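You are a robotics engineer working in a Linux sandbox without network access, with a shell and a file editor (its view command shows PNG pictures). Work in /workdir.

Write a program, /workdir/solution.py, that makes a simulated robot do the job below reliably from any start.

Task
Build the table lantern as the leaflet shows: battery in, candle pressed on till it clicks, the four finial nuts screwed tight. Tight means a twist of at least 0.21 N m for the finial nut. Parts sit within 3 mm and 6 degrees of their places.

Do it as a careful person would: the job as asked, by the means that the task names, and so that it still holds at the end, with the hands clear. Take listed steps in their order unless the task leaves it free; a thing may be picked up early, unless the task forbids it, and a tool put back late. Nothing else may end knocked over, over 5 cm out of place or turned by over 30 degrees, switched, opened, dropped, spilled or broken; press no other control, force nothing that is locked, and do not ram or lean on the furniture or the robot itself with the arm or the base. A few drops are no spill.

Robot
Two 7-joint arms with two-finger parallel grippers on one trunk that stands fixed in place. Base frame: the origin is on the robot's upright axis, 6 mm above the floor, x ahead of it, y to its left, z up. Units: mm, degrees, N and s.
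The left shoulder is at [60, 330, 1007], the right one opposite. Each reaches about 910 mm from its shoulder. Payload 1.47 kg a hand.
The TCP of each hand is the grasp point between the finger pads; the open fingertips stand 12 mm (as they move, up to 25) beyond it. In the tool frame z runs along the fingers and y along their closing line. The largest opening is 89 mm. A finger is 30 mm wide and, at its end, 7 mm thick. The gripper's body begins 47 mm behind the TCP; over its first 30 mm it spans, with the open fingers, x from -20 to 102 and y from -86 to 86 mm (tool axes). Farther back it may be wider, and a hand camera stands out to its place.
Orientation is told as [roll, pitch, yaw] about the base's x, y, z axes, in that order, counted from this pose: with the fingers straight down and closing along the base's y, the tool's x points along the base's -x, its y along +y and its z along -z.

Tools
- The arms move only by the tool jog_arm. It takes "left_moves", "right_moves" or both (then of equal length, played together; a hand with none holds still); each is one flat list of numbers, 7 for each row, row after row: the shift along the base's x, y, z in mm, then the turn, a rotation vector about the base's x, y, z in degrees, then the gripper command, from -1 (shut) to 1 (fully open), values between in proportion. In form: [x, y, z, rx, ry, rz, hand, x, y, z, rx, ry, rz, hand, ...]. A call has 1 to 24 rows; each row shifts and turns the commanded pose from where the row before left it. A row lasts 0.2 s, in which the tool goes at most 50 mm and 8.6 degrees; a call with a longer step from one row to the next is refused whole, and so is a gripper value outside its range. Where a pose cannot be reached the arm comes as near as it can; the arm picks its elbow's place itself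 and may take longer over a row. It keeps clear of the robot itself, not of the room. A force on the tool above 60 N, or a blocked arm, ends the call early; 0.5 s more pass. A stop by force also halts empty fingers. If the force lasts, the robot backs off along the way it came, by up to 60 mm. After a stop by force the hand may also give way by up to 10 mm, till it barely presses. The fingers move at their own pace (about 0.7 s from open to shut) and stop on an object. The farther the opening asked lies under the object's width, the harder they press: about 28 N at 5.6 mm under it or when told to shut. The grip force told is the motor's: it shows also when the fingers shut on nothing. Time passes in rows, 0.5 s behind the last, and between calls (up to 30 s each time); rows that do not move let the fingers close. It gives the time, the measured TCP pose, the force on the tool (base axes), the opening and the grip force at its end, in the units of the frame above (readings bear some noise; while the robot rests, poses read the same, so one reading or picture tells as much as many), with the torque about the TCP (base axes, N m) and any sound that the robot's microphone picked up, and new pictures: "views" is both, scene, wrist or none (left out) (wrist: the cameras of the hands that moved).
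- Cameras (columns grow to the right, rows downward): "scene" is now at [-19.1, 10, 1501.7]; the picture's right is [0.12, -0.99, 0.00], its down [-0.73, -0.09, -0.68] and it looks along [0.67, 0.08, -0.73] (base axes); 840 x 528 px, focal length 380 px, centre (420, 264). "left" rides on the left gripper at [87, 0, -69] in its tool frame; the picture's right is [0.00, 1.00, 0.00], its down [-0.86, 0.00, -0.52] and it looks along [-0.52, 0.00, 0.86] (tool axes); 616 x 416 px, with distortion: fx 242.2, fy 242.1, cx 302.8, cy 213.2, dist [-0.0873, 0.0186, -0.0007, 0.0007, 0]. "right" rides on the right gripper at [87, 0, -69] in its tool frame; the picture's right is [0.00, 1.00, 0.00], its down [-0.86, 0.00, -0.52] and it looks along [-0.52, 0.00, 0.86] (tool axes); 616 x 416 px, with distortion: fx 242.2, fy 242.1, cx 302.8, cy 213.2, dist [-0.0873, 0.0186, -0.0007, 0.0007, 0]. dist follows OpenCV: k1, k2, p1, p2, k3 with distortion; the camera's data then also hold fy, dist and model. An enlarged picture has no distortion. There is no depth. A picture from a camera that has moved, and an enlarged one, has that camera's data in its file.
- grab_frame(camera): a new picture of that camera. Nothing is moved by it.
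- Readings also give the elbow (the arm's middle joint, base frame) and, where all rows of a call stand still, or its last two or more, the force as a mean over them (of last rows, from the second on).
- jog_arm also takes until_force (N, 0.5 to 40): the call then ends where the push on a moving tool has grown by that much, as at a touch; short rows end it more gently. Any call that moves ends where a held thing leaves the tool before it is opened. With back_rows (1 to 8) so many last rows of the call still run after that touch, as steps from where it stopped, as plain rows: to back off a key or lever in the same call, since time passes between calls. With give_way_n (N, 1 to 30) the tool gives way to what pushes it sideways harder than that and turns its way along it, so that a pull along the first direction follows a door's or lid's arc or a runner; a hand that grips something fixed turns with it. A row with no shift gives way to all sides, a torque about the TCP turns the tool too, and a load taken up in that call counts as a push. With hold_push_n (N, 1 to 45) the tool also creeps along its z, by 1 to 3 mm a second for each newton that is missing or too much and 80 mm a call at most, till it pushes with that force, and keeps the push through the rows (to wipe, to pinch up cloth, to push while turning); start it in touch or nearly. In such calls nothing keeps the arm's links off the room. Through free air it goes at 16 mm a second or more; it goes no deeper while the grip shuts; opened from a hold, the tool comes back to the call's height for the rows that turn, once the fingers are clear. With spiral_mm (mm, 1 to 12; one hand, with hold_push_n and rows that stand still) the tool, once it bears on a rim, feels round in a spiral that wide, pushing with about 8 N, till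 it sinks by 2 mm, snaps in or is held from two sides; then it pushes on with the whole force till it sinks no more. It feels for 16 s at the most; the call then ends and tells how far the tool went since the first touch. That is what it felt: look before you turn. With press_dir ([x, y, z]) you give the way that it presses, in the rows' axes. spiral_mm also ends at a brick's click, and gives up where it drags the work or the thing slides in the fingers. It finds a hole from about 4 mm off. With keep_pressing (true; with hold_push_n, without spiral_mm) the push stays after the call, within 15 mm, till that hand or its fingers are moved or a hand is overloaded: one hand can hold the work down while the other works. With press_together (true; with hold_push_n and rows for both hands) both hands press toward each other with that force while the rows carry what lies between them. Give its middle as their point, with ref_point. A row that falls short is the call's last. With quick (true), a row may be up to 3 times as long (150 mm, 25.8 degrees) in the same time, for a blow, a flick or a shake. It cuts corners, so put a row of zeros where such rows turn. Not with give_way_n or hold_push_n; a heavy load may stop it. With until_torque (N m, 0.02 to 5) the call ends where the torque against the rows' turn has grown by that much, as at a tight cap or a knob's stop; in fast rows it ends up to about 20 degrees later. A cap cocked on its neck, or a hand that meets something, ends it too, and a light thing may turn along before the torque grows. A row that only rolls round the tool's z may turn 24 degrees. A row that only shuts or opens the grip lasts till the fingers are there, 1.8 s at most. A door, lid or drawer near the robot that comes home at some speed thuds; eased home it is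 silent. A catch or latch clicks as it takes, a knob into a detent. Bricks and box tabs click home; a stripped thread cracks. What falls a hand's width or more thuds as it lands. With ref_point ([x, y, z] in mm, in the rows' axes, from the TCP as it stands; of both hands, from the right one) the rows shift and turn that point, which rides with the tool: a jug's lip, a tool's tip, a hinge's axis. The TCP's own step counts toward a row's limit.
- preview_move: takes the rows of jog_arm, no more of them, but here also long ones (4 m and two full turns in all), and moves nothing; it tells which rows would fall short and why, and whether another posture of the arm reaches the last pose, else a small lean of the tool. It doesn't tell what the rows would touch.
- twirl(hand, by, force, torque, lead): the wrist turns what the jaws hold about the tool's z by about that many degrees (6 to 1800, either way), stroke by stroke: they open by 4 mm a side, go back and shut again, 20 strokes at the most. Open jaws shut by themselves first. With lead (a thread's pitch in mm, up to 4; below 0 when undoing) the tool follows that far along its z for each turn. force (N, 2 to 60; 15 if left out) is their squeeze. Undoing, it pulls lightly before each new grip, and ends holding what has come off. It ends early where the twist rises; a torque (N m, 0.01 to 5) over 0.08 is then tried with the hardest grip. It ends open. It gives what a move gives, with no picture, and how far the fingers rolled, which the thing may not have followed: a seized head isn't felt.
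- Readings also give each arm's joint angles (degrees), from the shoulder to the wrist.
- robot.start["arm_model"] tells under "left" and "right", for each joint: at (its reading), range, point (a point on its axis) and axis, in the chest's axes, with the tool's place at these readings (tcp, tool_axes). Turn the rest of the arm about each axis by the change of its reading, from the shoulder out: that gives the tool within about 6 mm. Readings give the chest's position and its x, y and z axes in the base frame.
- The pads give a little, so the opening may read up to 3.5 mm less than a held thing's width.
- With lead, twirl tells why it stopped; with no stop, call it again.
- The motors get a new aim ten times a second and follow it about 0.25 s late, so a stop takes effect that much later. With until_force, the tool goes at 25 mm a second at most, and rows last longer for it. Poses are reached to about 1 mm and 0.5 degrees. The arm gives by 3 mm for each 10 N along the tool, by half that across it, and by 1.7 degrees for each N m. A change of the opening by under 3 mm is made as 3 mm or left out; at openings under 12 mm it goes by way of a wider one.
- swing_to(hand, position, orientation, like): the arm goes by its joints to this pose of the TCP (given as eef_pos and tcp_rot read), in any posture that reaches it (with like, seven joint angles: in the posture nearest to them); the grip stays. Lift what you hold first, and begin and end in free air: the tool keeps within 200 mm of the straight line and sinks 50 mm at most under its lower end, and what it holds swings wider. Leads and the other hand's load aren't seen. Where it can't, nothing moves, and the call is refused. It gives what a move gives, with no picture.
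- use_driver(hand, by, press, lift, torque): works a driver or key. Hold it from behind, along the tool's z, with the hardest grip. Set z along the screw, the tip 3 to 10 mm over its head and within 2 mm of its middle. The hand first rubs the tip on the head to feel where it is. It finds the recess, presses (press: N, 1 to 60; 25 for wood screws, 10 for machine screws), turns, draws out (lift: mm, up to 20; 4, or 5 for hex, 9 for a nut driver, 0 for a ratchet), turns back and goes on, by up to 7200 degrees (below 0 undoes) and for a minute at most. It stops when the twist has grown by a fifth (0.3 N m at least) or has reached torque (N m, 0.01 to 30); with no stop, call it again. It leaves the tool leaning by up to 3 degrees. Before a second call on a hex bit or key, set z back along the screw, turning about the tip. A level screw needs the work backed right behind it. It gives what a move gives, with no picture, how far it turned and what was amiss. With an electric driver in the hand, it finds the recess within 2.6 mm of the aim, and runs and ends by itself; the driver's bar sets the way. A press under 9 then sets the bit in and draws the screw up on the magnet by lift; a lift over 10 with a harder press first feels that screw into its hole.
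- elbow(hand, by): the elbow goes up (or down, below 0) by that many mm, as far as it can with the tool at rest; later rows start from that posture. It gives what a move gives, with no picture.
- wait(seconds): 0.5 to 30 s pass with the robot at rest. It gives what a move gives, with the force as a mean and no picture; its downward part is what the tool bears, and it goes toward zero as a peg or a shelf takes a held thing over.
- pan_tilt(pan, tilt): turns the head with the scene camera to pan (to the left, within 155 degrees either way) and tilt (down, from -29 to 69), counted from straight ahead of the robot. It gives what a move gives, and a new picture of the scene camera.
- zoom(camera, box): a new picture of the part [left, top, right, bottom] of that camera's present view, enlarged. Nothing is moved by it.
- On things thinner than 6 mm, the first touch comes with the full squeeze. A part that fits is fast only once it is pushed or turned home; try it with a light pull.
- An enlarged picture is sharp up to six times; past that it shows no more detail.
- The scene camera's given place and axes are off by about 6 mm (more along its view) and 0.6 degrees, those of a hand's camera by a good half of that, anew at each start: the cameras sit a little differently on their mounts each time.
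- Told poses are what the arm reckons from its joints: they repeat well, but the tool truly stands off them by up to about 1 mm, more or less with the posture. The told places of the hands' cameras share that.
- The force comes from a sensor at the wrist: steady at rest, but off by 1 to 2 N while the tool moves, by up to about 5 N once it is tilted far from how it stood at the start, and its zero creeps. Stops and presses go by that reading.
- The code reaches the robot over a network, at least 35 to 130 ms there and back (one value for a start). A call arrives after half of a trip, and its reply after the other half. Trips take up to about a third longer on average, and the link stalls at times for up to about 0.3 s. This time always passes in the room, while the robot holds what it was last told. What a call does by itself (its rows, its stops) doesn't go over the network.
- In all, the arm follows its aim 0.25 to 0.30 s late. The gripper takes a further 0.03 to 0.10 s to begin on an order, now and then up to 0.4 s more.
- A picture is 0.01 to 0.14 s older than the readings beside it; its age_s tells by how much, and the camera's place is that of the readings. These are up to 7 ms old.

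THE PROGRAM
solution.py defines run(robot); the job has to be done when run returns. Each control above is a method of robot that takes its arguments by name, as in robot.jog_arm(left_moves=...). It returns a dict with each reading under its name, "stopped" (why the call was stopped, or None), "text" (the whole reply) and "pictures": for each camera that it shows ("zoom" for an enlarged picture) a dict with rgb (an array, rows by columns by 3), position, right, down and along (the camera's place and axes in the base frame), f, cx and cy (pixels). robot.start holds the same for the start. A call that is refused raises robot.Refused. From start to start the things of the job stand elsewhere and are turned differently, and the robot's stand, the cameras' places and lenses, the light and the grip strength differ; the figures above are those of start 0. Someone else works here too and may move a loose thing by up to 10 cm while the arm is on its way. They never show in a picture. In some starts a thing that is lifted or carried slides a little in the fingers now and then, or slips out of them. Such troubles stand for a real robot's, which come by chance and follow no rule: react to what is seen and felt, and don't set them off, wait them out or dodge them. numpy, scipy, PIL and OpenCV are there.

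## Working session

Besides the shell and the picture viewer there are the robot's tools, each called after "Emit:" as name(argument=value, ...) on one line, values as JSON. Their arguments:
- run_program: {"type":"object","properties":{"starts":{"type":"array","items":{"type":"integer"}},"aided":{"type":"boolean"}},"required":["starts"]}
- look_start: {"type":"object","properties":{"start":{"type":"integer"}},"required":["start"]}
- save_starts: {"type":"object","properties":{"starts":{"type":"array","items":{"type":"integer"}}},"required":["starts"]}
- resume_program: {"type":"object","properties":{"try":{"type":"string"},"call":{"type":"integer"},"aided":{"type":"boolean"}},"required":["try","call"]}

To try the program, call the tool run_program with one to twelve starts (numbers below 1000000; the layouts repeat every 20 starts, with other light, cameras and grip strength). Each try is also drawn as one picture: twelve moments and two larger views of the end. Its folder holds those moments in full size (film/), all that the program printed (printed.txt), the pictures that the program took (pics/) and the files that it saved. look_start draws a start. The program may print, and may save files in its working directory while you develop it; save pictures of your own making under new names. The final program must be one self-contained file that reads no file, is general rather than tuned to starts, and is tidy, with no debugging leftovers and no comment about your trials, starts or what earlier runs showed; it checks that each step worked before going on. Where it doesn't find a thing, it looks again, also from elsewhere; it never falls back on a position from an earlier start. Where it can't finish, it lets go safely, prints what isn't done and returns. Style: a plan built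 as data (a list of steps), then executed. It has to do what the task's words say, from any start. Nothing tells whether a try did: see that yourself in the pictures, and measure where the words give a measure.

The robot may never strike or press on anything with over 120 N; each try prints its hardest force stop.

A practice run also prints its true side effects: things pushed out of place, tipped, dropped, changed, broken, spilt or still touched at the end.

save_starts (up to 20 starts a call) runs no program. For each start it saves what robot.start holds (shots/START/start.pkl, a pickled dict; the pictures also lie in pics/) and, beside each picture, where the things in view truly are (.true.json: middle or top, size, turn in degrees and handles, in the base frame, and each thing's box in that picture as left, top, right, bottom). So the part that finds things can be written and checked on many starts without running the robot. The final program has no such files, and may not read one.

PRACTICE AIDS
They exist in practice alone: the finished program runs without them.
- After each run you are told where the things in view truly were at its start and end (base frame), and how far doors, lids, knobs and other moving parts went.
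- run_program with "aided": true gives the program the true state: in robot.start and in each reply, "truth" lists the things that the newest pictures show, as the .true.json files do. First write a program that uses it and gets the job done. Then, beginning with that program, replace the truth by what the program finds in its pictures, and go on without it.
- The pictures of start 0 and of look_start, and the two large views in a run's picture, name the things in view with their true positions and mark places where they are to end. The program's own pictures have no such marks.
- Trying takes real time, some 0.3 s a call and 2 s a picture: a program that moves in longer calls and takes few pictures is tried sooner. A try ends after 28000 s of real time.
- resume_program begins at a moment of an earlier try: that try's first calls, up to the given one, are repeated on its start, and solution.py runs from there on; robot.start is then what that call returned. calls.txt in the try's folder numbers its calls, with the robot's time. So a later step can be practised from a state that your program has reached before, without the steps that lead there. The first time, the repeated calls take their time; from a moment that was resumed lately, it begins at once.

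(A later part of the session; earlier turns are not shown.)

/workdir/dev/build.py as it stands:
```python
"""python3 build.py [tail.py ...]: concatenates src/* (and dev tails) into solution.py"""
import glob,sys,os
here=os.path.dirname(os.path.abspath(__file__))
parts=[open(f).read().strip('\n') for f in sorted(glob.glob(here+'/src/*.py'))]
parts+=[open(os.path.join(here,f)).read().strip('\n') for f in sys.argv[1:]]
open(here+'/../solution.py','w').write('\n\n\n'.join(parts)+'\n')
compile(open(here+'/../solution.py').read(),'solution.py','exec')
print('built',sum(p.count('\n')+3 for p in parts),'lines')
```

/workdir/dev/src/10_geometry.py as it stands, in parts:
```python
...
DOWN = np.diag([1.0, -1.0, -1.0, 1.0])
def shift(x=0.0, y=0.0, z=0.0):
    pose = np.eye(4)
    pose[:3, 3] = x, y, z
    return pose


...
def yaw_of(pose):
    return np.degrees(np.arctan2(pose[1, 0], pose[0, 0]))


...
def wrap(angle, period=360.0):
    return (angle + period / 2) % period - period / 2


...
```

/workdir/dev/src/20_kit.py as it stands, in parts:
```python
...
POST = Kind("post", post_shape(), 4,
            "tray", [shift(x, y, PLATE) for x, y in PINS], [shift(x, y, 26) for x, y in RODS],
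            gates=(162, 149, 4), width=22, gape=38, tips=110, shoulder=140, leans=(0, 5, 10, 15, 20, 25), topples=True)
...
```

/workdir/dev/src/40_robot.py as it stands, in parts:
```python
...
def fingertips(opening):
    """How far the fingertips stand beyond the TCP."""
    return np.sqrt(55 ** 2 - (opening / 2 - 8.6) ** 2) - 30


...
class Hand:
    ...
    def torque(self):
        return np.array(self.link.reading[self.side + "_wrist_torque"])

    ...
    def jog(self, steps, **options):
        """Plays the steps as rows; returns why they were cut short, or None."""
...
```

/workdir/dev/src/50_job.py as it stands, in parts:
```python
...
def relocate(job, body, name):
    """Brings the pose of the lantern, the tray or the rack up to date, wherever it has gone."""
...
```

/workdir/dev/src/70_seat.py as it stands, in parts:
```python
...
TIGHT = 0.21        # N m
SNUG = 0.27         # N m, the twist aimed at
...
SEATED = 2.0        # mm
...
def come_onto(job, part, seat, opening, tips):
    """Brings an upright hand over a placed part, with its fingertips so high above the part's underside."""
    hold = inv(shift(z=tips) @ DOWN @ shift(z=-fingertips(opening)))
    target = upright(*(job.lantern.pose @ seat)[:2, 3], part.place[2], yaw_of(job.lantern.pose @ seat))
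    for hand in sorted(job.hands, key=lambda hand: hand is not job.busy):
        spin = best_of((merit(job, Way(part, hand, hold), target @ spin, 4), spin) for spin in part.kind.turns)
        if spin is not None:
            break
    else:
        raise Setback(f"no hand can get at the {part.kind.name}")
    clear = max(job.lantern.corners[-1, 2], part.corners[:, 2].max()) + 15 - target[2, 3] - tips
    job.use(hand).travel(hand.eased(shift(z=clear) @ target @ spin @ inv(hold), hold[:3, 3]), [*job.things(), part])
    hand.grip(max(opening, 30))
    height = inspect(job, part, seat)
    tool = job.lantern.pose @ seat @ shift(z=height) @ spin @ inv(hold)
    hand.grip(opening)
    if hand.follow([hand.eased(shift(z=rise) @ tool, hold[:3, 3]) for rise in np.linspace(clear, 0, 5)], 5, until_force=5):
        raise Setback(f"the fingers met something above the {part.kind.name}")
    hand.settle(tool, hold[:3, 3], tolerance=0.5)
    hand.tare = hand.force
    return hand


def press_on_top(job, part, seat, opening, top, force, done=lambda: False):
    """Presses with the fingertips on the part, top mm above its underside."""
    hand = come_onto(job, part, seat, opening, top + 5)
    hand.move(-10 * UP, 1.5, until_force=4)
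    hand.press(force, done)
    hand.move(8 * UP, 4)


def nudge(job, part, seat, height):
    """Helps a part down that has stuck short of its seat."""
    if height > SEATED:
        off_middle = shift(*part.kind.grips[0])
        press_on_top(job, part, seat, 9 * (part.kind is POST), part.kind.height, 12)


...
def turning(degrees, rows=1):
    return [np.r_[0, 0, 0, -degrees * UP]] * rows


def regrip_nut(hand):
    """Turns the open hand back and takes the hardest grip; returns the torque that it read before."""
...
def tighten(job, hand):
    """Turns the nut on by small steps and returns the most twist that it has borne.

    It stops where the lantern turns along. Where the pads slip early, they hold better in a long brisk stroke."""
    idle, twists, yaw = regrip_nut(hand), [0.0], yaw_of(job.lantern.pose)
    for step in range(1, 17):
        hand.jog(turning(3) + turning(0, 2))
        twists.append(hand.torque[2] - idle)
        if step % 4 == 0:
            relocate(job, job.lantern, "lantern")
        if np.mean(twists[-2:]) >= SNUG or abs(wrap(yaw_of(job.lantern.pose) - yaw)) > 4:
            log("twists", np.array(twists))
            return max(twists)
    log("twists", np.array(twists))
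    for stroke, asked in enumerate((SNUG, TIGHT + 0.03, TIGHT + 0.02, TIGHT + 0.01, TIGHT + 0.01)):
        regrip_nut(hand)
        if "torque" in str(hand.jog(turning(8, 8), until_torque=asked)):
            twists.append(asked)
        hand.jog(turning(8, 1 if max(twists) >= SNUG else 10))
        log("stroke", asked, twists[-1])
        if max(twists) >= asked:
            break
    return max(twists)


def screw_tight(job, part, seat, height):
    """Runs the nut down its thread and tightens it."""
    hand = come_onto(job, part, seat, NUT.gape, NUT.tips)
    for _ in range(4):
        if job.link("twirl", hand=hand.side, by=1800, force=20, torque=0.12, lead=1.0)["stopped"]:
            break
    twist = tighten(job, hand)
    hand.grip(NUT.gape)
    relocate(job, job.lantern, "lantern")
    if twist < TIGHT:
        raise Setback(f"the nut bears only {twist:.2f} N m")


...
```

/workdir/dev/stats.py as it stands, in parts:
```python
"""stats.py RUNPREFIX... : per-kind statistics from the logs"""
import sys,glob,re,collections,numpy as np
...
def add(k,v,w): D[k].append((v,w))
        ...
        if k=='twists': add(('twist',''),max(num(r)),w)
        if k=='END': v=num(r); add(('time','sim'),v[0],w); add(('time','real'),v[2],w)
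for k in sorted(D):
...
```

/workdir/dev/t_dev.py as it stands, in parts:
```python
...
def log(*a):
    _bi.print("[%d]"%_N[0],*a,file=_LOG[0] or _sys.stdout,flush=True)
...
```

```bash
cd /workdir; for r in 031 032 033; do echo == $r; grep -v '\]   \. ' runs/${r}_start14/log.txt | sed 's/  */ /g' | cut -c1-200 | head -24; done;  grep -hE 'lower 3|nut \(|track nut' -B1 runs/030_start14/log.txt | grep jog | sed 's/  */ /g'| cut -c1-150 | head -4; grep -o '"name": "lantern battery"[^}]*' shots/14/pics/*scene*.true.json | head -1
```

```text
== 031
[649] start {'base': -86.0} [639.2 -21. 950.5]
[652] w 14.8
[653] touch 15.700000000000045
[673] pushed 12.600000000000023 [-2.1 2. 38.8] 14.8 -0.020000000000000004
[674] X 0 -65.9 0.12 [-1.3 1.7 38.9] 14.8 []
[675] X 1 -70.8 0.15 [-0.4 0.2 38.8] 14.8 []
[677] X 2 -75.7 0.15 [-1.2 0.5 38.9] 14.8 {'base': -86.0} []
[678] X 3 -80.8 0.11 [ 2. -1.4 38.4] 14.8 []
[679] X 4 -85.8 0.11 [ 2.2 -2. 38.4] 14.8 []
[681] X 5 -91.0 0.08 [ 1.9 -2.3 38.4] 14.8 {'base': -86.0} []
[682] X 6 -95.9 0.15 [ 0.8 -2.1 38.8] 14.3 []
[683] X 7 -100.7 0.13 [-0.7 -1.3 39.4] 14.8 []
[685] X 8 -105.7 0.15 [ 1.4 -2.7 38.8] 14.8 {'base': -86.0} []
[686] X 9 -110.9 0.11 [ 1.4 -2.7 38.8] 14.8 []
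[687] X 10 -116.0 0.11 [-2. -2.5 39.5] 14.8 []
[689] X 11 -120.7 0.11 [-2.2 -2.9 39.6] 14.8 {'base': -86.0} []
[692] {'base': -86.0}
[697] w 23.2
[698] touch 0.6000000000000227
[717] pushed -3.7999999999999545 [-2.2 2.9 38.2] 23.2 -0.019999999999999997
[718] X 0 -65.6 0.24 [-0.3 1.6 37.6] 23.5 []
[719] X 1 -70.8 0.25 [ 1.1 0.4 36.8] 23.5 []
[721] X 2 -75.7 0.3 [ 4.1 -2.4 36.1] 23.5 {'base': -86.0} []
[722] X 3 -81.0 0.17 [ 4.2 -1.9 36.1] 23.5 []
== 032
[650] roll 120 120.21256361568378 115.9 [('base', -86.0, [584.0, 27.0]), (' nut', -109.0, [640.0, -22.0])]
[652] roll 60 60.022761891001004 58.8 [('base', -86.0, [584.0, 27.0]), (' nut', -109.0, [640.0, -22.0])]
[654] roll 0 -0.10960427834558314 1.5 [('base', -86.0, [584.0, 27.0]), (' nut', -109.0, [640.0, -22.0])]
[656] roll -60 -59.97606922743704 -55.4 [('base', -86.0, [584.0, 27.0]), (' nut', -109.0, [640.0, -22.0])]
[658] free 8 None
[660] free 23 None
[666] loosened [('base', -86.0, [584.0, 27.0]), (' nut', -77.0, [640.0, -21.0])] []
[690] [0.02 0. 0.01 0. 0.01 0.02 0.02 0.06 0.07 0.1 0.1 0.15 0.15 0.17 0.2 0.17 0.16 0.14 0.12 0.09 0.08 0.06]
[693] slow [('base', -86.0, [584.0, 27.0]), (' nut', -118.0, [639.0, -22.0])] []
[699] 3 20 {'until_torque': 0.21} stopped in row 3 (left hand): the torque grew by the amount turned 3 T -0.11 [('base', -86.0, [584.0, 27.0]), (' nut', -118.0, [639.0, -22.0])] []
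[705] 8 12 {'until_torque': 0.21} stopped in row 3 (left hand): the torque grew by the amount turned 6 T -0.12 [('base', -86.0, [584.0, 27.0]), (' nut', -119.0, [639.0, -22.0])] []
[711] 8 12 {'until_torque': 0.25} stopped in row 9 (left hand): the torque grew by the amount turned 61 T -0.05 [('base', -88.0, [582.0, 26.0]), (' nut', -122.0, [635.0, -24.0])] []
[719] 23 6 {'until_torque': 0.25} stopped in row 4 (left hand): the torque grew by the amount turned 63 T -0.04 [('base', -87.0, [583.0, 24.0]), (' nut', -123.0, [637.0, -25.0])] []
[726] 23 6 {} None turned 136 T 0.05 [('base', -87.0, [583.0, 24.0]), (' nut', -124.0, [637.0, -26.0])] []
[734] 23 6 {} out of reach turned 0 T -0.03 [('base', -87.0, [583.0, 24.0]), (' nut', -123.0, [638.0, -25.0])] []
[737] REFUSED jog_arm row 1 steps farther than a row can; nothing moved
[740] 70 2 {'quick': True} jog_arm was refused: row 1 steps farther than a row can; not turned 0 T -0.05 [('base', -87.0, [583.0, 24.0]), (' nut', -123.0, [638.0, -25.0])] []
[743] REFUSED jog_arm row 1 steps farther than a row can; nothing moved
[746] 70 2 {'quick': True} jog_arm was refused: row 1 steps farther than a row can; not turned 0 T -0.04 [('base', -87.0, [583.0, 24.0]), (' nut', -123.0, [638.0, -25.0])] []
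[753] 8 12 {'until_torque': 0.25} out of reach turned 0 T -0.02 [('base', -87.0, [584.0, 24.0]), (' nut', -123.0, [639.0, -25.0])] []
[753] SAY The lantern is built.
[753] END t 1248.6 cpu 1 real 244
== 033
[650] : [0.1, -0.1, 1007.0]
chest axes: [[1.0, 0.0, 0.0], [0.0, 1.0, 0.0], [0.0, 0.0, 1.0]]
head pan, tilt: [-119.9, -19.9]
fingers rolled: 300.0
strokes: 3
[651] twirl [('base', -87.0, [584.0, 26.0])] []
[652] Traceback (most recent call last):
 File "solution.py", line 1576, in run
 try: _main(_Rec(robot),_CFG)
 ~~~~~^^^^^^^^^^^^^^^^^^
 File "solution.py", line 1570, in _main
 if cfg.get('pre'): cfg['pre'](job)
 ~~~~~~~~~~^^^^^
 File "solution.py", line 1602, in _exp
 home(extra); slow(); meas(tag)
 ~~~~^^^^^^^
 File "solution.py", line 1589, in home
 c=np.array(ang()[1][2])-c0
 ~~~~~^^^
IndexError: list index out of range

"name": "lantern battery", "centre": [771.0, 344.0, 765.0], "size": [30.0, 30.0, 21.0], "yaw": -90.0, "tilt": 0, "foot_top_z": [755.0, 776.0], "box": [332, 231, 344, 243]
```

```bash
cd /workdir/dev; python3 - <<'E'
p='src/70_seat.py'; s=open(p).read()
a=s.index("    idle, twists, yaw = regrip_nut"); b=s.index("def screw_tight")
s=s[:a]+'''    idle, twists, yaw = regrip_nut(hand), [0.0], yaw_of(job.lantern.pose)
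    for step in range(1, 13):
        hand.jog(turning(4) + turning(0, 2))
        twists.append(hand.torque[2] - idle)
        if step % 3 == 0:
            relocate(job, job.lantern, "lantern")
        if np.mean(twists[-2:]) >= SNUG or abs(wrap(yaw_of(job.lantern.pose) - yaw)) > 4:
            log("twists", np.array(twists))
            log("along", wrap(yaw_of(job.lantern.pose) - yaw))
            return max(twists)
    log("twists", np.array(twists))
    log("along", wrap(yaw_of(job.lantern.pose) - yaw))
    for asked in (SNUG, TIGHT + 0.03, TIGHT + 0.01):
        regrip_nut(hand)
        if max(twists) < asked and "torque" in str(hand.jog(turning(8, 8), until_torque=asked)):
            twists.append(asked)
        hand.jog(turning(16, 6))
    log("stroke", max(twists))
    return max(twists)


'''+s[b:]
s=s.replace('''    if height > SEATED:
        off_middle = shift(*part.kind.grips[0])
        press_on_top(job, part, seat, 9 * (part.kind is POST), part.kind.height, 12)''','''    press_on_top(job, part, seat, 9 * (part.kind is POST), part.kind.height, 12)''')
s=s.replace("hold = inv(shift(z=tips) @ DOWN @ shift(z=-fingertips(opening)))","hold = inv(shift(*part.kind.grips[0][:2], tips) @ DOWN @ shift(z=-fingertips(opening)))")
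open(p,'w').write(s)
p='stats.py'; s=open(p).read()
s=s.replace("        if k=='END'","        if k in('along','stroke'): add((k,''),float(r),w)\n        if k=='END'")
open(p,'w').write(s)
E
python3 build.py t_dev.py
```

```text
built 1931 lines
```

Emit:
run_program(starts=[20,21,22,23,24,25,26,27,28,29,30,31])

```text
start 20: the program ran to its end; ended at 2019 s after 1076 calls; force stops 0; side effects: none; picture: runs/037_start20/film.png
truly, at the start (base frame, mm): lantern base middle [764.0, 26.0, 828.0], turned -81.0 degrees; lantern battery middle [758.0, 348.0, 754.0], turned -75.0 degrees; grooved post middle [620.0, 265.0, 814.0], turned -75.0 degrees; skirt board middle [600.0, -175.0, 762.0], turned -80.0 degrees; lattice panel middle [621.0, -297.0, 793.0], turned -80.0 degrees; grooved post middle [637.0, 203.0, 814.0], turned -75.0 degrees; skirt board middle [649.0, -167.0, 762.0], turned -80.0 degrees; lattice panel middle [670.0, -289.0, 793.0], turned -80.0 degrees; grooved post middle [557.0, 249.0, 814.0], turned -75.0 degrees; skirt board middle [698.0, -158.0, 762.0], turned -80.0 degrees; lattice panel middle [719.0, -280.0, 793.0], turned -80.0 degrees; grooved post middle [574.0, 186.0, 814.0], turned -75.0 degrees; skirt board middle [748.0, -150.0, 762.0], turned -80.0 degrees; lattice panel middle [769.0, -272.0, 793.0], turned -80.0 degrees; top frame middle [573.0, 365.0, 757.0], turned -75.0 degrees; lantern roof middle [712.0, 426.0, 766.0], turned -75.0 degrees
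truly, at the end (base frame, mm): lantern base middle [579.0, 14.0, 828.0], turned -89.0 degrees; grooved post middle [526.0, 65.0, 830.0], turned -89.0 degrees; grooved post middle [529.0, -39.0, 830.0], turned -89.0 degrees; skirt board middle [579.0, 66.0, 782.0], turned 2.0 degrees; grooved post middle [630.0, 67.0, 830.0], turned -89.0 degrees; skirt board middle [580.0, -38.0, 782.0], turned -178.0 degrees; lattice panel middle [581.0, -39.0, 849.0], turned 1.0 degrees; grooved post middle [632.0, -37.0, 830.0], turned -88.0 degrees; skirt board middle [527.0, 13.0, 782.0], turned 91.0 degrees; lattice panel middle [528.0, 13.0, 849.0], turned 92.0 degrees; top frame middle [580.0, 13.0, 905.0], turned -89.0 degrees; lantern roof middle [580.0, 13.0, 924.0], turned -119.0 degrees; electric candle middle [579.0, 14.0, 803.0], turned -89.0 degrees; finial nut middle [630.0, 67.0, 924.0], turned -103.0 degrees; finial nut middle [632.0, -37.0, 924.0], turned -96.0 degrees; finial nut middle [526.0, 64.0, 924.0], turned -103.0 degrees
The lantern is built.

start 21: the program ran to its end; ended at 1071 s after 848 calls; force stops 0; side effects: none; picture: runs/037_start21/film.png
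truly, at the start (base frame, mm): lantern base middle [793.0, 24.0, 842.0], turned -98.0 degrees; lantern battery middle [772.0, 327.0, 769.0], turned -91.0 degrees; grooved post middle [617.0, 284.0, 828.0], turned -91.0 degrees; skirt board middle [593.0, -259.0, 776.0], turned -85.0 degrees; lattice panel middle [605.0, -382.0, 808.0], turned -85.0 degrees; grooved post middle [615.0, 219.0, 828.0], turned -91.0 degrees; skirt board middle [643.0, -254.0, 776.0], turned -85.0 degrees; lattice panel middle [654.0, -378.0, 808.0], turned -85.0 degrees; grooved post middle [552.0, 285.0, 828.0], turned -91.0 degrees; skirt board middle [693.0, -250.0, 776.0], turned -85.0 degrees; lattice panel middle [704.0, -373.0, 808.0], turned -85.0 degrees; grooved post middle [550.0, 220.0, 828.0], turned -91.0 degrees; skirt board middle [743.0, -245.0, 776.0], turned -85.0 degrees; lattice panel middle [754.0, -368.0, 808.0], turned -85.0 degrees; top frame middle [599.0, 393.0, 771.0], turned -91.0 degrees; lantern roof middle [749.0, 414.0, 780.0], turned -91.0 degrees
truly, at the end (base frame, mm): lantern base middle [582.0, 12.0, 842.0], turned -89.0 degrees; grooved post middle [528.0, 63.0, 844.0], turned -89.0 degrees; skirt board middle [614.0, -253.0, 767.0], turned -84.0 degrees; lattice panel middle [604.0, -383.0, 808.0], turned -84.0 degrees; grooved post middle [531.0, -41.0, 844.0], turned -89.0 degrees; skirt board middle [633.0, 14.0, 796.0], turned 91.0 degrees; lattice panel middle [653.0, -378.0, 808.0], turned -84.0 degrees; grooved post middle [632.0, 65.0, 844.0], turned -89.0 degrees; lattice panel middle [703.0, -373.0, 808.0], turned -84.0 degrees; grooved post middle [634.0, -39.0, 844.0], turned -89.0 degrees; skirt board middle [582.0, -40.0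, 796.0], turned -179.0 degrees; lattice panel middle [753.0, -368.0, 808.0], turned -84.0 degrees; top frame middle [599.0, 393.0, 771.0], turned -91.0 degrees; lantern roof middle [749.0, 414.0, 780.0], turned -91.0 degrees; electric candle middle [582.0, 12.0, 818.0], turned -89.0 degrees; finial nut middle [696.0, 258.0, 773.0], turned -91.0 degrees
skirt board 1: the skirt board has slipped out of the fingers
skirt board 1: the skirt board does not sit down on its seat
skirt board 1: the skirt board does not sit down on its seat
skirt board 1: the skirt board is not on its seat
skirt board 4: no grip was found for the skirt board
skirt board 4: no grip was found for the skirt board
skirt board 4: no grip was found for the skirt board
skirt board 4: no grip was found for the skirt board
skirt board 4: no grip was found for the skirt board
skirt board 4: no grip was found for the skirt board
Not done: skirt board 4; lattice panel 1; lattice panel 2; lattice panel 3; lattice panel 4; top frame; finial nut 1 tight; finial nut 2 tight; finial

start 22: the program ran to its end; ended at 2016 s after 1148 calls; force stops 0; side effects: none; picture: runs/037_start22/film.png
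truly, at the start (base frame, mm): lantern base middle [770.0, 110.0, 836.0], turned -91.0 degrees; lantern battery middle [770.0, 401.0, 762.0], turned -89.0 degrees; grooved post middle [615.0, 354.0, 822.0], turned -89.0 degrees; skirt board middle [590.0, -206.0, 770.0], turned -75.0 degrees; lattice panel middle [623.0, -326.0, 801.0], turned -75.0 degrees; grooved post middle [616.0, 289.0, 822.0], turned -89.0 degrees; skirt board middle [638.0, -193.0, 770.0], turned -75.0 degrees; lattice panel middle [671.0, -313.0, 801.0], turned -75.0 degrees; grooved post middle [550.0, 354.0, 822.0], turned -89.0 degrees; skirt board middle [687.0, -180.0, 770.0], turned -75.0 degrees; lattice panel middle [719.0, -300.0, 801.0], turned -75.0 degrees; grooved post middle [551.0, 289.0, 822.0], turned -89.0 degrees; skirt board middle [735.0, -167.0, 770.0], turned -75.0 degrees; lattice panel middle [767.0, -287.0, 801.0], turned -75.0 degrees; top frame middle [594.0, 462.0, 765.0], turned -89.0 degrees; lantern roof middle [744.0, 488.0, 774.0], turned -89.0 degrees
truly, at the end (base frame, mm): lantern base middle [573.0, 5.0, 836.0], turned -95.0 degrees; grooved post middle [526.0, 61.0, 838.0], turned -95.0 degrees; grooved post middle [517.0, -42.0, 838.0], turned -95.0 degrees; grooved post middle [629.0, 52.0, 838.0], turned -94.0 degrees; skirt board middle [569.0, -46.0, 790.0], turned -5.0 degrees; lattice panel middle [569.0, -46.0, 857.0], turned -5.0 degrees; grooved post middle [620.0, -51.0, 838.0], turned -96.0 degrees; skirt board middle [521.0, 10.0, 790.0], turned 85.0 degrees; lattice panel middle [522.0, 9.0, 857.0], turned 85.0 degrees; top frame middle [573.0, 4.0, 913.0], turned -95.0 degrees; lantern roof middle [574.0, 5.0, 932.0], turned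 -125.0 degrees; finial nut middle [629.0, 52.0, 932.0], turned -104.0 degrees; finial nut middle [620.0, -51.0, 932.0], turned -135.0 degrees; finial nut middle [526.0, 61.0, 932.0], turned -139.0 degrees; finial nut middle [517.0, -42.0, 932.0], turned -138.0 degrees; lantern parts board middle [660.0, 385.0, 762.0], turned -89.0 degrees
finial nut 2 tight: the fingers did not close on the finial nut
finial nut 2 tight: the finial nut is not where it was
The lantern is built.

start 23: the program ran to its end; ended at 945 s after 788 calls; force stops 0; side effects: none; picture: runs/037_start23/film.png
truly, at the start (base frame, mm): lantern base middle [770.0, 25.0, 825.0], turned -89.0 degrees; lantern battery middle [783.0, 339.0, 751.0], turned -98.0 degrees; grooved post middle [623.0, 317.0, 811.0], turned -98.0 degrees; skirt board middle [580.0, -232.0, 759.0], turned -82.0 degrees; lattice panel middle [598.0, -354.0, 790.0], turned -82.0 degrees; grooved post middle [614.0, 252.0, 811.0], turned -98.0 degrees; skirt board middle [629.0, -224.0, 759.0], turned -82.0 degrees; lattice panel middle [647.0, -347.0, 790.0], turned -82.0 degrees; grooved post middle [559.0, 326.0, 811.0], turned -98.0 degrees; skirt board middle [679.0, -217.0, 759.0], turned -82.0 degrees; lattice panel middle [697.0, -340.0, 790.0], turned -82.0 degrees; grooved post middle [550.0, 262.0, 811.0], turned -98.0 degrees; skirt board middle [728.0, -210.0, 759.0], turned -82.0 degrees; lattice panel middle [746.0, -332.0, 790.0], turned -82.0 degrees; top frame middle [619.0, 426.0, 754.0], turned -98.0 degrees; lantern roof middle [771.0, 428.0, 763.0], turned -98.0 degrees
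truly, at the end (base frame, mm): lantern base middle [585.0, 14.0, 825.0], turned -88.0 degrees; lantern battery middle [585.0, 14.0, 771.0], turned -88.0 degrees; grooved post middle [604.0, 130.0, 760.0], turned -88.0 degrees; skirt board middle [580.0, -232.0, 759.0], turned -82.0 degrees; lattice panel middle [598.0, -354.0, 790.0], turned -82.0 degrees; grooved post middle [535.0, -40.0, 827.0], turned -88.0 degrees; skirt board middle [629.0, -224.0, 759.0], turned -82.0 degrees; lattice panel middle [647.0, -347.0, 790.0], turned -82.0 degrees; grooved post middle [635.0, 68.0, 827.0], turned -87.0 degrees; skirt board middle [679.0, -217.0, 759.0], turned -82.0 degrees; lattice panel middle [697.0, -340.0, 790.0], turned -82.0 degrees; grooved post middle [639.0, -36.0, 827.0], turned -87.0 degrees; skirt board middle [728.0, -210.0, 759.0], turned -82.0 degrees; lattice panel middle [746.0, -332.0, 790.0], turned -82.0 degrees; top frame middle [619.0, 426.0, 754.0], turned -98.0 degrees; lantern roof middle [771.0, 428.0, 763.0], turned -98.0 degrees
post 4: the post has slipped out of the fingers
post 4: the post is not on its seat
post 4: no grip was found for the post
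post 4: no grip was found for the post
post 4: no grip was found for the post
post 4: no grip was found for the post
Not done: post 4; skirt board 1; skirt board 2; skirt board 3; skirt board 4; lattice panel 1; lattice panel 2; lattice panel 3; lattice panel 4; top

start 24: the program ran to its end; ended at 2158 s after 1300 calls; force stops 0; side effects: none; picture: runs/037_start24/film.png
truly, at the start (base frame, mm): lantern base middle [761.0, 54.0, 836.0], turned -77.0 degrees; lantern battery middle [776.0, 360.0, 763.0], turned -85.0 degrees; grooved post middle [625.0, 302.0, 822.0], turned -85.0 degrees; skirt board middle [592.0, -154.0, 770.0], turned -95.0 degrees; lattice panel middle [581.0, -278.0, 802.0], turned -95.0 degrees; grooved post middle [631.0, 237.0, 822.0], turned -85.0 degrees; skirt board middle [642.0, -159.0, 770.0], turned -95.0 degrees; lattice panel middle [631.0, -282.0, 802.0], turned -95.0 degrees; grooved post middle [561.0, 296.0, 822.0], turned -85.0 degrees; skirt board middle [692.0, -163.0, 770.0], turned -95.0 degrees; lattice panel middle [681.0, -286.0, 802.0], turned -95.0 degrees; grooved post middle [566.0, 231.0, 822.0], turned -85.0 degrees; skirt board middle [741.0, -167.0, 770.0], turned -95.0 degrees; lattice panel middle [731.0, -291.0, 802.0], turned -95.0 degrees; top frame middle [596.0, 408.0, 765.0], turned -85.0 degrees; lantern roof middle [743.0, 445.0, 774.0], turned -85.0 degrees
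truly, at the end (base frame, mm): lantern base middle [571.0, 18.0, 836.0], turned -88.0 degrees; grooved post middle [517.0, 67.0, 838.0], turned -88.0 degrees; grooved post middle [521.0, -36.0, 838.0], turned -87.0 degrees; grooved post middle [621.0, 72.0, 838.0], turned -88.0 degrees; skirt board middle [573.0, -35.0, 790.0], turned -178.0 degrees; lattice panel middle [574.0, -34.0, 858.0], turned -178.0 degrees; grooved post middle [625.0, -32.0, 838.0], turned -87.0 degrees; skirt board middle [519.0, 16.0, 790.0], turned 92.0 degrees; lattice panel middle [518.0, 16.0, 858.0], turned -88.0 degrees; top frame middle [572.0, 17.0, 913.0], turned -88.0 degrees; lantern roof middle [572.0, 18.0, 932.0], turned -112.0 degrees; finial nut middle [621.0, 72.0, 933.0], turned -127.0 degrees; finial nut middle [625.0, -32.0, 933.0], turned -127.0 degrees; finial nut middle [517.0, 68.0, 933.0], turned -128.0 degrees; finial nut middle [522.0, -36.0, 933.0], turned -133.0 degrees; lantern parts board middle [668.0, 336.0, 762.0], turned -85.0 degrees
roof: the roof has slipped out of the fingers
roof: the roof is not on its seat
The lantern is built.

start 25: the program ran to its end; ended at 2019 s after 1282 calls; force stops 0; side effects: none; picture: runs/037_start25/film.png
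truly, at the start (base frame, mm): lantern base middle [789.0, 111.0, 840.0], turned -82.0 degrees; lantern battery middle [758.0, 409.0, 766.0], turned -82.0 degrees; grooved post middle [611.0, 343.0, 826.0], turned -82.0 degrees; skirt board middle [611.0, -146.0, 774.0], turned -94.0 degrees; lattice panel middle [602.0, -270.0, 805.0], turned -94.0 degrees; grooved post middle [620.0, 279.0, 826.0], turned -82.0 degrees; skirt board middle [661.0, -150.0, 774.0], turned -94.0 degrees; lattice panel middle [652.0, -274.0, 805.0], turned -94.0 degrees; grooved post middle [547.0, 334.0, 826.0], turned -82.0 degrees; skirt board middle [711.0, -154.0, 774.0], turned -94.0 degrees; lattice panel middle [702.0, -277.0, 805.0], turned -94.0 degrees; grooved post middle [556.0, 269.0, 826.0], turned -82.0 degrees; skirt board middle [761.0, -157.0, 774.0], turned -94.0 degrees; lattice panel middle [752.0, -281.0, 805.0], turned -94.0 degrees; top frame middle [576.0, 447.0, 769.0], turned -82.0 degrees; lantern roof middle [722.0, 492.0, 778.0], turned -82.0 degrees
truly, at the end (base frame, mm): lantern base middle [585.0, 25.0, 840.0], turned -87.0 degrees; lantern battery middle [585.0, 25.0, 787.0], turned -87.0 degrees; grooved post middle [530.0, 74.0, 842.0], turned -85.0 degrees; skirt board middle [636.0, 29.0, 794.0], turned -87.0 degrees; lattice panel middle [636.0, 28.0, 861.0], turned -87.0 degrees; grooved post middle [536.0, -30.0, 842.0], turned -87.0 degrees; skirt board middle [582.0, 77.0, 794.0], turned 4.0 degrees; lattice panel middle [582.0, 78.0, 861.0], turned -177.0 degrees; grooved post middle [634.0, 80.0, 842.0], turned -89.0 degrees; skirt board middle [588.0, -26.0, 794.0], turned -176.0 degrees; lattice panel middle [588.0, -26.0,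 861.0], turned -176.0 degrees; grooved post middle [639.0, -23.0, 842.0], turned -87.0 degrees; skirt board middle [533.0, 22.0, 794.0], turned 93.0 degrees; lattice panel middle [831.0, -251.0, 754.0], turned -70.0 degrees; top frame middle [585.0, 25.0, 917.0], turned -87.0 degrees; lantern roof middle [722.0, 492.0, 778.0], turned -82.0 degrees
lattice panel 4: the lattice panel has slipped out of the fingers
finial nut 3 tight: the finial nut has slipped out of the fingers
finial nut 3 tight: the finial nut is not on its seat
finial nut 4 tight: no grip was found for the finial nut
finial nut 4 tight: no grip was found for the finial nut
finial nut 4 tight: no grip was found for the finial nut
finial nut 4 tight: no grip was found for the finial nut
finial nut 4 tight: no grip was found for the finial nut
finial nut 4 tight: no grip was found for the finial nut
Not done: finial nut 4 tight; roof; hands clear

start 26: the program ran to its end; ended at 2002 s after 1088 calls; force stops 0; side effects: none; picture: runs/037_start26/film.png
truly, at the start (base frame, mm): lantern base middle [760.0, 31.0, 840.0], turned -82.0 degrees; lantern battery middle [783.0, 338.0, 766.0], turned -91.0 degrees; grooved post middle [627.0, 295.0, 826.0], turned -91.0 degrees; skirt board middle [577.0, -224.0, 774.0], turned -88.0 degrees; lattice panel middle [581.0, -348.0, 805.0], turned -88.0 degrees; grooved post middle [626.0, 230.0, 826.0], turned -91.0 degrees; skirt board middle [627.0, -222.0, 774.0], turned -88.0 degrees; lattice panel middle [631.0, -346.0, 805.0], turned -88.0 degrees; grooved post middle [562.0, 296.0, 826.0], turned -91.0 degrees; skirt board middle [677.0, -220.0, 774.0], turned -88.0 degrees; lattice panel middle [681.0, -344.0,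 805.0], turned -88.0 degrees; grooved post middle [561.0, 231.0, 826.0], turned -91.0 degrees; skirt board middle [727.0, -219.0, 774.0], turned -88.0 degrees; lattice panel middle [731.0, -342.0, 805.0], turned -88.0 degrees; top frame middle [609.0, 403.0, 769.0], turned -91.0 degrees; lantern roof middle [759.0, 425.0, 778.0], turned -91.0 degrees
truly, at the end (base frame, mm): lantern base middle [581.0, 12.0, 840.0], turned -91.0 degrees; grooved post middle [529.0, 65.0, 842.0], turned -91.0 degrees; grooved post middle [527.0, -39.0, 842.0], turned -92.0 degrees; grooved post middle [634.0, 63.0, 842.0], turned -92.0 degrees; skirt board middle [580.0, -40.0, 794.0], turned 179.0 degrees; lattice panel middle [579.0, -40.0, 861.0], turned -1.0 degrees; grooved post middle [632.0, -41.0, 842.0], turned -91.0 degrees; skirt board middle [528.0, 13.0, 794.0], turned -91.0 degrees; lattice panel middle [528.0, 13.0, 861.0], turned 89.0 degrees; top frame middle [581.0, 12.0, 917.0], turned -91.0 degrees; lantern roof middle [581.0, 12.0, 936.0], turned -122.0 degrees; finial nut middle [633.0, 63.0, 936.0], turned -136.0 degrees; finial nut middle [632.0, -41.0, 936.0], turned -129.0 degrees; finial nut middle [529.0, 65.0, 936.0], turned -134.0 degrees; finial nut middle [528.0, -39.0, 936.0], turned -129.0 degrees; lantern parts board middle [672.0, 324.0, 766.0], turned -91.0 degrees
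The lantern is built.

start 27: the program ran to its end; ended at 2167 s after 1254 calls; force stops 0; side effects: none; picture: runs/037_start27/film.png
truly, at the start (base frame, mm): lantern base middle [766.0, 23.0, 844.0], turned -89.0 degrees; grooved post middle [635.0, 308.0, 830.0], turned -82.0 degrees; skirt board middle [603.0, -153.0, 778.0], turned -101.0 degrees; lattice panel middle [579.0, -274.0, 809.0], turned -101.0 degrees; grooved post middle [644.0, 243.0, 830.0], turned -82.0 degrees; skirt board middle [652.0, -162.0, 778.0], turned -101.0 degrees; lattice panel middle [628.0, -284.0, 809.0], turned -101.0 degrees; grooved post middle [571.0, 299.0, 830.0], turned -82.0 degrees; skirt board middle [701.0, -172.0, 778.0], turned -101.0 degrees; lattice panel middle [678.0, -293.0, 809.0], turned -101.0 degrees; grooved post middle [579.0, 235.0, 830.0], turned -82.0 degrees; skirt board middle [750.0, -181.0, 778.0], turned -101.0 degrees; lattice panel middle [727.0, -303.0, 809.0], turned -101.0 degrees; top frame middle [601.0, 412.0, 773.0], turned -82.0 degrees; lantern roof middle [746.0, 456.0, 782.0], turned -82.0 degrees; electric candle middle [718.0, 364.0, 799.0], turned -82.0 degrees
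truly, at the end (base frame, mm): lantern base middle [576.0, 26.0, 844.0], turned -89.0 degrees; grooved post middle [524.0, 77.0, 846.0], turned -89.0 degrees; grooved post middle [525.0, -27.0, 846.0], turned -89.0 degrees; skirt board middle [576.0, 78.0, 798.0], turned -179.0 degrees; grooved post middle [627.0, 78.0, 846.0], turned -89.0 degrees; skirt board middle [576.0, -26.0, 798.0], turned -180.0 degrees; lattice panel middle [577.0, -27.0, 865.0], turned -180.0 degrees; grooved post middle [629.0, -26.0, 846.0], turned -89.0 degrees; skirt board middle [524.0, 25.0, 798.0], turned 90.0 degrees; lattice panel middle [525.0, 25.0, 865.0], turned -90.0 degrees; top frame middle [576.0, 25.0, 921.0], turned -89.0 degrees; lantern roof middle [576.0, 25.0, 940.0], turned -120.0 degrees; finial nut middle [627.0, 78.0, 940.0], turned -129.0 degrees; finial nut middle [629.0, -26.0, 940.0], turned -99.0 degrees; finial nut middle [523.0, 77.0, 940.0], turned -129.0 degrees; finial nut middle [525.0, -27.0, 940.0], turned -128.0 degrees
The lantern is built.

start 28: the program ran to its end; ended at 772 s after 630 calls; force stops 0; side effects: none; picture: runs/037_start28/film.png
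truly, at the start (base frame, mm): lantern base middle [744.0, 46.0, 830.0], turned -79.0 degrees; lantern battery middle [746.0, 350.0, 756.0], turned -83.0 degrees; grooved post middle [598.0, 286.0, 815.0], turned -83.0 degrees; skirt board middle [604.0, -227.0, 763.0], turned -93.0 degrees; lattice panel middle [597.0, -351.0, 795.0], turned -93.0 degrees; grooved post middle [606.0, 221.0, 815.0], turned -83.0 degrees; skirt board middle [654.0, -229.0, 763.0], turned -93.0 degrees; lattice panel middle [647.0, -353.0, 795.0], turned -93.0 degrees; grooved post middle [533.0, 278.0, 815.0], turned -83.0 degrees; skirt board middle [704.0, -232.0, 763.0], turned -93.0 degrees; lattice panel middle [697.0, -356.0, 795.0], turned -93.0 degrees; grooved post middle [541.0, 213.0, 815.0], turned -83.0 degrees; skirt board middle [754.0, -235.0, 763.0], turned -93.0 degrees; lattice panel middle [747.0, -358.0, 795.0], turned -93.0 degrees; top frame middle [564.0, 390.0, 758.0], turned -83.0 degrees; lantern roof middle [710.0, 433.0, 767.0], turned -83.0 degrees
truly, at the end (base frame, mm): lantern base middle [571.0, 13.0, 830.0], turned -89.0 degrees; lantern battery middle [571.0, 13.0, 776.0], turned -90.0 degrees; grooved post middle [520.0, -39.0, 831.0], turned -90.0 degrees; skirt board middle [604.0, -227.0, 763.0], turned -93.0 degrees; lattice panel middle [597.0, -351.0, 795.0], turned -93.0 degrees; grooved post middle [622.0, 66.0, 831.0], turned -89.0 degrees; skirt board middle [654.0, -229.0, 763.0], turned -93.0 degrees; lattice panel middle [647.0, -353.0, 795.0], turned -93.0 degrees; grooved post middle [597.0, 157.0, 756.0], turned -83.0 degrees; skirt board middle [704.0, -232.0, 763.0], turned -93.0 degrees; lattice panel middle [697.0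, -356.0, 795.0], turned -93.0 degrees; grooved post middle [623.0, -39.0, 831.0], turned -89.0 degrees; skirt board middle [754.0, -235.0, 763.0], turned -93.0 degrees; lattice panel middle [747.0, -358.0, 795.0], turned -93.0 degrees; top frame middle [564.0, 390.0, 758.0], turned -83.0 degrees; lantern roof middle [710.0, 433.0, 767.0], turned -83.0 degrees
post 2: the post has slipped out of the fingers
post 2: the post is not on its seat
post 2: the post is not where it was
post 4: no grip was found for the post
post 4: no grip was found for the post
post 4: no grip was found for the post
post 4: no grip was found for the post
post 4: no grip was found for the post
post 4: no grip was found for the post
Not done: post 4; skirt board 1; skirt board 2; skirt board 3; skirt board 4; lattice panel 1; lattice panel 2; lattice panel 3; lattice panel 4; top

start 29: the program ran to its end; ended at 2156 s after 1194 calls; force stops 0; side effects: none; picture: runs/037_start29/film.png
truly, at the start (base frame, mm): lantern base middle [800.0, 96.0, 827.0], turned -88.0 degrees; lantern battery middle [775.0, 392.0, 753.0], turned -86.0 degrees; grooved post middle [624.0, 336.0, 813.0], turned -86.0 degrees; skirt board middle [584.0, -206.0, 761.0], turned -79.0 degrees; lattice panel middle [609.0, -327.0, 792.0], turned -79.0 degrees; grooved post middle [628.0, 272.0, 813.0], turned -86.0 degrees; skirt board middle [633.0, -196.0, 761.0], turned -79.0 degrees; lattice panel middle [658.0, -317.0, 792.0], turned -79.0 degrees; grooved post middle [559.0, 332.0, 813.0], turned -86.0 degrees; skirt board middle [682.0, -186.0, 761.0], turned -79.0 degrees; lattice panel middle [707.0, -307.0, 792.0], turned -79.0 degrees; grooved post middle [563.0, 267.0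, 813.0], turned -86.0 degrees; skirt board middle [731.0, -176.0, 761.0], turned -79.0 degrees; lattice panel middle [756.0, -297.0, 792.0], turned -79.0 degrees; top frame middle [596.0, 443.0, 756.0], turned -86.0 degrees; lantern roof middle [744.0, 477.0, 765.0], turned -86.0 degrees
truly, at the end (base frame, mm): lantern base middle [575.0, 10.0, 827.0], turned -91.0 degrees; lantern battery middle [575.0, 10.0, 774.0], turned -91.0 degrees; grooved post middle [524.0, 63.0, 829.0], turned -92.0 degrees; skirt board middle [627.0, 9.0, 781.0], turned -91.0 degrees; lattice panel middle [628.0, 9.0, 848.0], turned 89.0 degrees; grooved post middle [521.0, -41.0, 829.0], turned -90.0 degrees; skirt board middle [577.0, 62.0, 781.0], turned 179.0 degrees; lattice panel middle [577.0, 62.0, 848.0], turned -1.0 degrees; grooved post middle [628.0, 61.0, 829.0], turned -92.0 degrees; skirt board middle [573.0, -42.0, 781.0], turned 179.0 degrees; lattice panel middle [573.0, -42.0, 848.0], turned -1.0 degrees; grooved post middle [626.0, -43.0, 829.0], turned -91.0 degrees; skirt board middle [522.0, 11.0, 781.0], turned -92.0 degrees; lattice panel middle [522.0, 12.0, 848.0], turned 88.0 degrees; top frame middle [574.0, 10.0, 904.0], turned -92.0 degrees; lantern roof middle [575.0, 10.0, 923.0], turned -122.0 degrees
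The lantern is built.

start 30: the program ran to its end; ended at 1925 s after 1070 calls; force stops 0; side effects: none; picture: runs/037_start30/film.png
truly, at the start (base frame, mm): lantern base middle [759.0, 40.0, 830.0], turned -74.0 degrees; lantern battery middle [791.0, 360.0, 757.0], turned -91.0 degrees; grooved post middle [636.0, 316.0, 816.0], turned -91.0 degrees; skirt board middle [618.0, -159.0, 764.0], turned -106.0 degrees; lattice panel middle [585.0, -278.0, 796.0], turned -106.0 degrees; grooved post middle [635.0, 251.0, 816.0], turned -91.0 degrees; skirt board middle [666.0, -172.0, 764.0], turned -106.0 degrees; lattice panel middle [633.0, -292.0, 796.0], turned -106.0 degrees; grooved post middle [571.0, 317.0, 816.0], turned -91.0 degrees; skirt board middle [715.0, -186.0, 764.0], turned -106.0 degrees; lattice panel middle [681.0, -305.0, 796.0], turned -106.0 degrees; grooved post middle [570.0, 252.0, 816.0], turned -91.0 degrees; skirt board middle [763.0, -199.0, 764.0], turned -106.0 degrees; lattice panel middle [730.0, -318.0, 796.0], turned -106.0 degrees; top frame middle [617.0, 425.0, 759.0], turned -91.0 degrees; lantern roof middle [767.0, 447.0, 768.0], turned -91.0 degrees
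truly, at the end (base frame, mm): lantern base middle [572.0, 11.0, 830.0], turned -90.0 degrees; lantern battery middle [572.0, 11.0, 777.0], turned -91.0 degrees; grooved post middle [521.0, 63.0, 832.0], turned -90.0 degrees; skirt board middle [624.0, 11.0, 784.0], turned 90.0 degrees; lattice panel middle [625.0, 11.0, 852.0], turned -90.0 degrees; grooved post middle [520.0, -41.0, 832.0], turned -91.0 degrees; skirt board middle [573.0, 63.0, 784.0], turned 180.0 degrees; lattice panel middle [573.0, 64.0, 852.0], turned 180.0 degrees; grooved post middle [625.0, 63.0, 832.0], turned -90.0 degrees; skirt board middle [572.0, -41.0, 784.0], turned 180.0 degrees; lattice panel middle [573.0, -40.0, 852.0], turned -180.0 degrees; grooved post middle [624.0, -41.0, 832.0], turned -89.0 degrees; skirt board middle [521.0, 11.0, 784.0], turned 90.0 degrees; lattice panel middle [521.0, 11.0, 852.0], turned -90.0 degrees; top frame middle [573.0, 11.0, 907.0], turned -90.0 degrees; lantern roof middle [572.0, 11.0, 926.0], turned -121.0 degrees
The lantern is built.

start 31: the program ran to its end; ended at 2000 s after 1159 calls; force stops 0; side effects: none; picture: runs/037_start31/film.png
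truly, at the start (base frame, mm): lantern base middle [762.0, 49.0, 827.0], turned -87.0 degrees; lantern battery middle [767.0, 320.0, 753.0], turned -90.0 degrees; grooved post middle [612.0, 275.0, 813.0], turned -90.0 degrees; skirt board middle [592.0, -226.0, 761.0], turned -94.0 degrees; lattice panel middle [584.0, -350.0, 792.0], turned -94.0 degrees; grooved post middle [612.0, 210.0, 813.0], turned -90.0 degrees; skirt board middle [642.0, -229.0, 761.0], turned -94.0 degrees; lattice panel middle [634.0, -353.0, 792.0], turned -94.0 degrees; grooved post middle [547.0, 275.0, 813.0], turned -90.0 degrees; skirt board middle [692.0, -233.0, 761.0], turned -94.0 degrees; lattice panel middle [684.0, -356.0, 792.0], turned -94.0 degrees; grooved post middle [547.0, 210.0, 813.0], turned -90.0 degrees; skirt board middle [742.0, -236.0, 761.0], turned -94.0 degrees; lattice panel middle [734.0, -360.0, 792.0], turned -94.0 degrees; top frame middle [592.0, 383.0, 756.0], turned -90.0 degrees; lantern roof middle [742.0, 407.0, 765.0], turned -90.0 degrees
truly, at the end (base frame, mm): lantern base middle [573.0, 12.0, 827.0], turned -89.0 degrees; lantern battery middle [573.0, 12.0, 773.0], turned -89.0 degrees; grooved post middle [521.0, 63.0, 829.0], turned -89.0 degrees; skirt board middle [625.0, 12.0, 781.0], turned -89.0 degrees; grooved post middle [522.0, -41.0, 829.0], turned -87.0 degrees; skirt board middle [572.0, 64.0, 781.0], turned -179.0 degrees; lattice panel middle [573.0, 64.0, 848.0], turned -179.0 degrees; grooved post middle [624.0, 65.0, 829.0], turned -91.0 degrees; skirt board middle [574.0, -40.0, 781.0], turned -179.0 degrees; lattice panel middle [574.0, -40.0, 848.0], turned -179.0 degrees; grooved post middle [626.0, -39.0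, 829.0], turned -89.0 degrees; skirt board middle [521.0, 11.0, 781.0], turned -89.0 degrees; lattice panel middle [521.0, 11.0, 848.0], turned -90.0 degrees; top frame middle [573.0, 12.0, 904.0], turned -89.0 degrees; lantern roof middle [573.0, 12.0, 923.0], turned -120.0 degrees; electric candle middle [573.0, 12.0, 802.0], turned -89.0 degrees
The lantern is built.
```

```bash
cd /workdir; python3 dev/stats.py 037 | grep -v '^lower\|^lantern' | cut -c1-120; for s in 21 23 24 25 28; do grep -B1 'SAY.*slipped' runs/037_start$s/log.txt | grep jog | sed 's/  */ /g' | cut -c1-170; done; ls runs/037_start21/film
```

```text
ABSENT sup     board                  n=  1 min   0.34 med   0.34 max   0.34 037_21:636 037_21:636
ABSENT sup     nut                    n=  1 min   0.20 med   0.20 max   0.20 037_25:997 037_25:997
ABSENT sup     post                   n=  2 min   0.23 med   0.30 max   0.30 037_28:365 037_23:484
ABSENT sup     roof                   n=  1 min   0.20 med   0.20 max   0.20 037_24:1227 037_24:1227
along                                 n= 35 min  -1.16 med  -0.06 max   0.41 037_24:1173 037_29:968
hold sup       battery                n= 30 min   0.73 med   0.79 max   0.82 037_30:174 037_29:203
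hold sup       board                  n= 81 min   0.68 med   0.79 max   0.83 037_27:577 037_25:509
hold sup       candle                 n= 24 min   0.76 med   0.79 max   0.83 037_20:236 037_28:250
hold sup       frame                  n= 18 min   0.78 med   0.80 max   0.82 037_20:733 037_30:766
hold sup       nut                    n= 70 min   0.75 med   0.79 max   0.85 037_27:1132 037_26:827
hold sup       panel                  n= 77 min   0.66 med   0.75 max   0.84 037_27:680 037_25:635
hold sup       post                   n=166 min   0.65 med   0.69 max   0.76 037_31:438 037_28:316
hold sup       roof                   n= 16 min   0.70 med   0.74 max   0.76 037_27:1236 037_30:1057
insp sup       battery                n= 36 min   0.86 med   0.89 max   0.91 037_25:209 037_29:219
insp sup       board                  n= 45 min   0.36 med   0.87 max   0.94 037_21:569 037_24:511
insp sup       candle                 n= 36 min   0.88 med   0.90 max   0.92 037_30:279 037_26:319
insp sup       frame                  n=  9 min   0.79 med   0.80 max   0.81 037_22:764 037_26:806
insp sup       nut                    n=105 min   0.72 med   0.79 max   0.86 037_27:1038 037_26:836
insp sup       panel                  n= 38 min   0.48 med   0.82 max   0.89 037_25:743 037_30:640
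insp sup       post                   n= 46 min   0.70 med   0.76 max   0.80 037_21:459 037_28:332
insp sup       roof                   n=  8 min   0.74 med   0.76 max   0.78 037_24:1296 037_29:1190
insp z         battery                n= 36 min   0.74 med   3.34 max   5.56 037_25:244 037_26:209
insp z         candle                 n= 36 min  -0.10 med   1.16 max   1.44 037_31:296 037_23:281
insp z         finial nut             n=105 min   0.73 med   6.87 max   7.45 037_22:1107 037_29:830
insp z         lattice panel          n= 38 min  -0.28 med  -0.00 max   2.26 037_26:766 037_25:743
insp z         post                   n= 46 min  -0.45 med  -0.21 max   0.17 037_24:354 037_21:426
insp z         roof                   n=  8 min  -0.28 med  -0.24 max  -0.09 037_29:1190 037_24:1296
insp z         skirt board            n= 45 min  -2.09 med  -0.42 max  25.90 037_30:568 037_21:610
insp z         top frame              n=  9 min  -0.51 med  -0.40 max  -0.19 037_20:757 037_22:764
nub            right-wrong            n= 18 min   0.56 med   0.60 max   0.65 037_31:152 037_25:169
stroke                                n= 14 min   0.22 med   0.27 max   0.29 037_27:1207 037_31:1038
time           real                   n= 12 min 1014.00 med 2992.00 max 3399.00 037_28:630 037_27:1254
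time           sim                    n= 12 min 771.90 med 2016.30 max 2166.60 037_28:630 037_27:1254
track ABSENT   nut(8,                 n=  1 min   0.16 med   0.16 max   0.16 037_22:858 037_22:858
track ABSENT   post(8,                n=  1 min   0.43 med   0.43 max   0.43 037_28:442 037_28:442
track sup      battery(8,             n= 18 min   0.86 med   0.88 max   0.89 037_27:170 037_27:188
track sup      board(6,               n=  3 min   0.57 med   0.57 max   0.58 037_21:660 037_21:664
track sup      board(8,               n= 40 min   0.74 med   0.82 max   0.87 037_21:675 037_30:574
track sup      body(12,               n=104 min   0.59 med   0.66 max   0.78 037_21:492 037_30:20
track sup      body(16,               n= 24 min   0.72 med   0.77 max   0.80 037_21:152 037_28:111
track sup      body(36,               n=  9 min   0.60 med   0.60 max   0.60 037_21:496 037_21:848
track sup      candle(8,              n= 12 min   0.82 med   0.85 max   0.88 037_31:241 037_26:253
track sup      frame(8,               n=  9 min   0.86 med   0.87 max   0.89 037_22:732 037_29:752
track sup      lantern(12,            n=246 min   0.63 med   0.71 max   0.84 037_22:962 037_24:22
track sup      lantern(45,            n= 12 min   0.69 med   0.78 max   0.82 037_23:11 037_28:11
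track sup      nut(6,                 n= 36 min   0.17 med   0.32 max   0.83 037_25:1033 037_22:883
track sup      nut(8,                 n= 37 min   0.83 med   0.88 max   0.90 037_30:781 037_29:1070
track sup      panel(8,               n= 36 min   0.75 med   0.80 max   0.85 037_26:666 037_30:714
track sup      post(6,                n= 72 min   0.16 med   0.39 max   0.83 037_23:680 037_28:471
track sup      post(8,                n= 48 min   0.73 med   0.79 max   0.83 037_22:419 037_26:406
track sup      roof(6,                n=  3 min   0.16 med   0.22 max   0.81 037_24:1255 037_24:1247
track sup      roof(8,                n=  9 min   0.77 med   0.78 max   0.80 037_24:1261 037_30:1042
twist                                 n= 35 min   0.19 med   0.29 max   0.60 037_27:876 037_30:1026
[474] . jog_a r 24 [ 29.6 169.7 183.1] t 667.3 [591.4, -247.6, 966.2] [0.1, 0.0, -84.8] F [0.6, -0.1, -0.5] w 0.0 STOP 5 (right hand): the held thing left the tool; the c
[463] . jog_a l 14 [ -92.2 -253. 183.5] t 628.2 [564.1, 154.7, 1069.5] [-0.1, 0.1, 178.7] F [0.7, 0.2, 0.3] w 0.0 heard: thud | STOP 11 (left hand): the held thing left t
[1206] . jog_a l 18 [-170.7 -427.6 199.9] t 2075.5 [738.6, 444.5, 998.9] [-0.2, 3.9, -174.6] F [-0.3, -0.2, 0.1] w 0.0 heard: thud | STOP 5 (left hand): the held thing le
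[721] . jog_a r 16 [-220.7 303.9 183.8] t 998.4 [741.8, -281.4, 1037.4] [6.0, 1.1, -94.2] F [-0.9, 0.3, -0.4] w 0.0 STOP 5 (right hand): the held thing left the tool; the
[976] . jog_a l 16 [-225. -308.6 198.6] t 1575.0 [692.9, 184.9, 994.3] [-0.1, 0.0, 179.1] F [0.1, 0.9, -1.9] w 0.0 heard: thud | STOP 9 (left hand): the held thing left t
[344] . jog_a l 13 [ 90.2 -212.9 185.1] t 471.1 [623.6, 66.3, 1079.2] [0.0, -0.1, -179.3] F [0.0, 0.2, -0.5] w 0.0 heard: thud | STOP 13 (left hand): the held thing left 
00_0s.png
01_45s.png
02_79s.png
03_117s.png
04_169s.png
05_245s.png
06_390s.png
07_537s.png
08_703s.png
09_821s.png
10_963s.png
11_1071s.png
```

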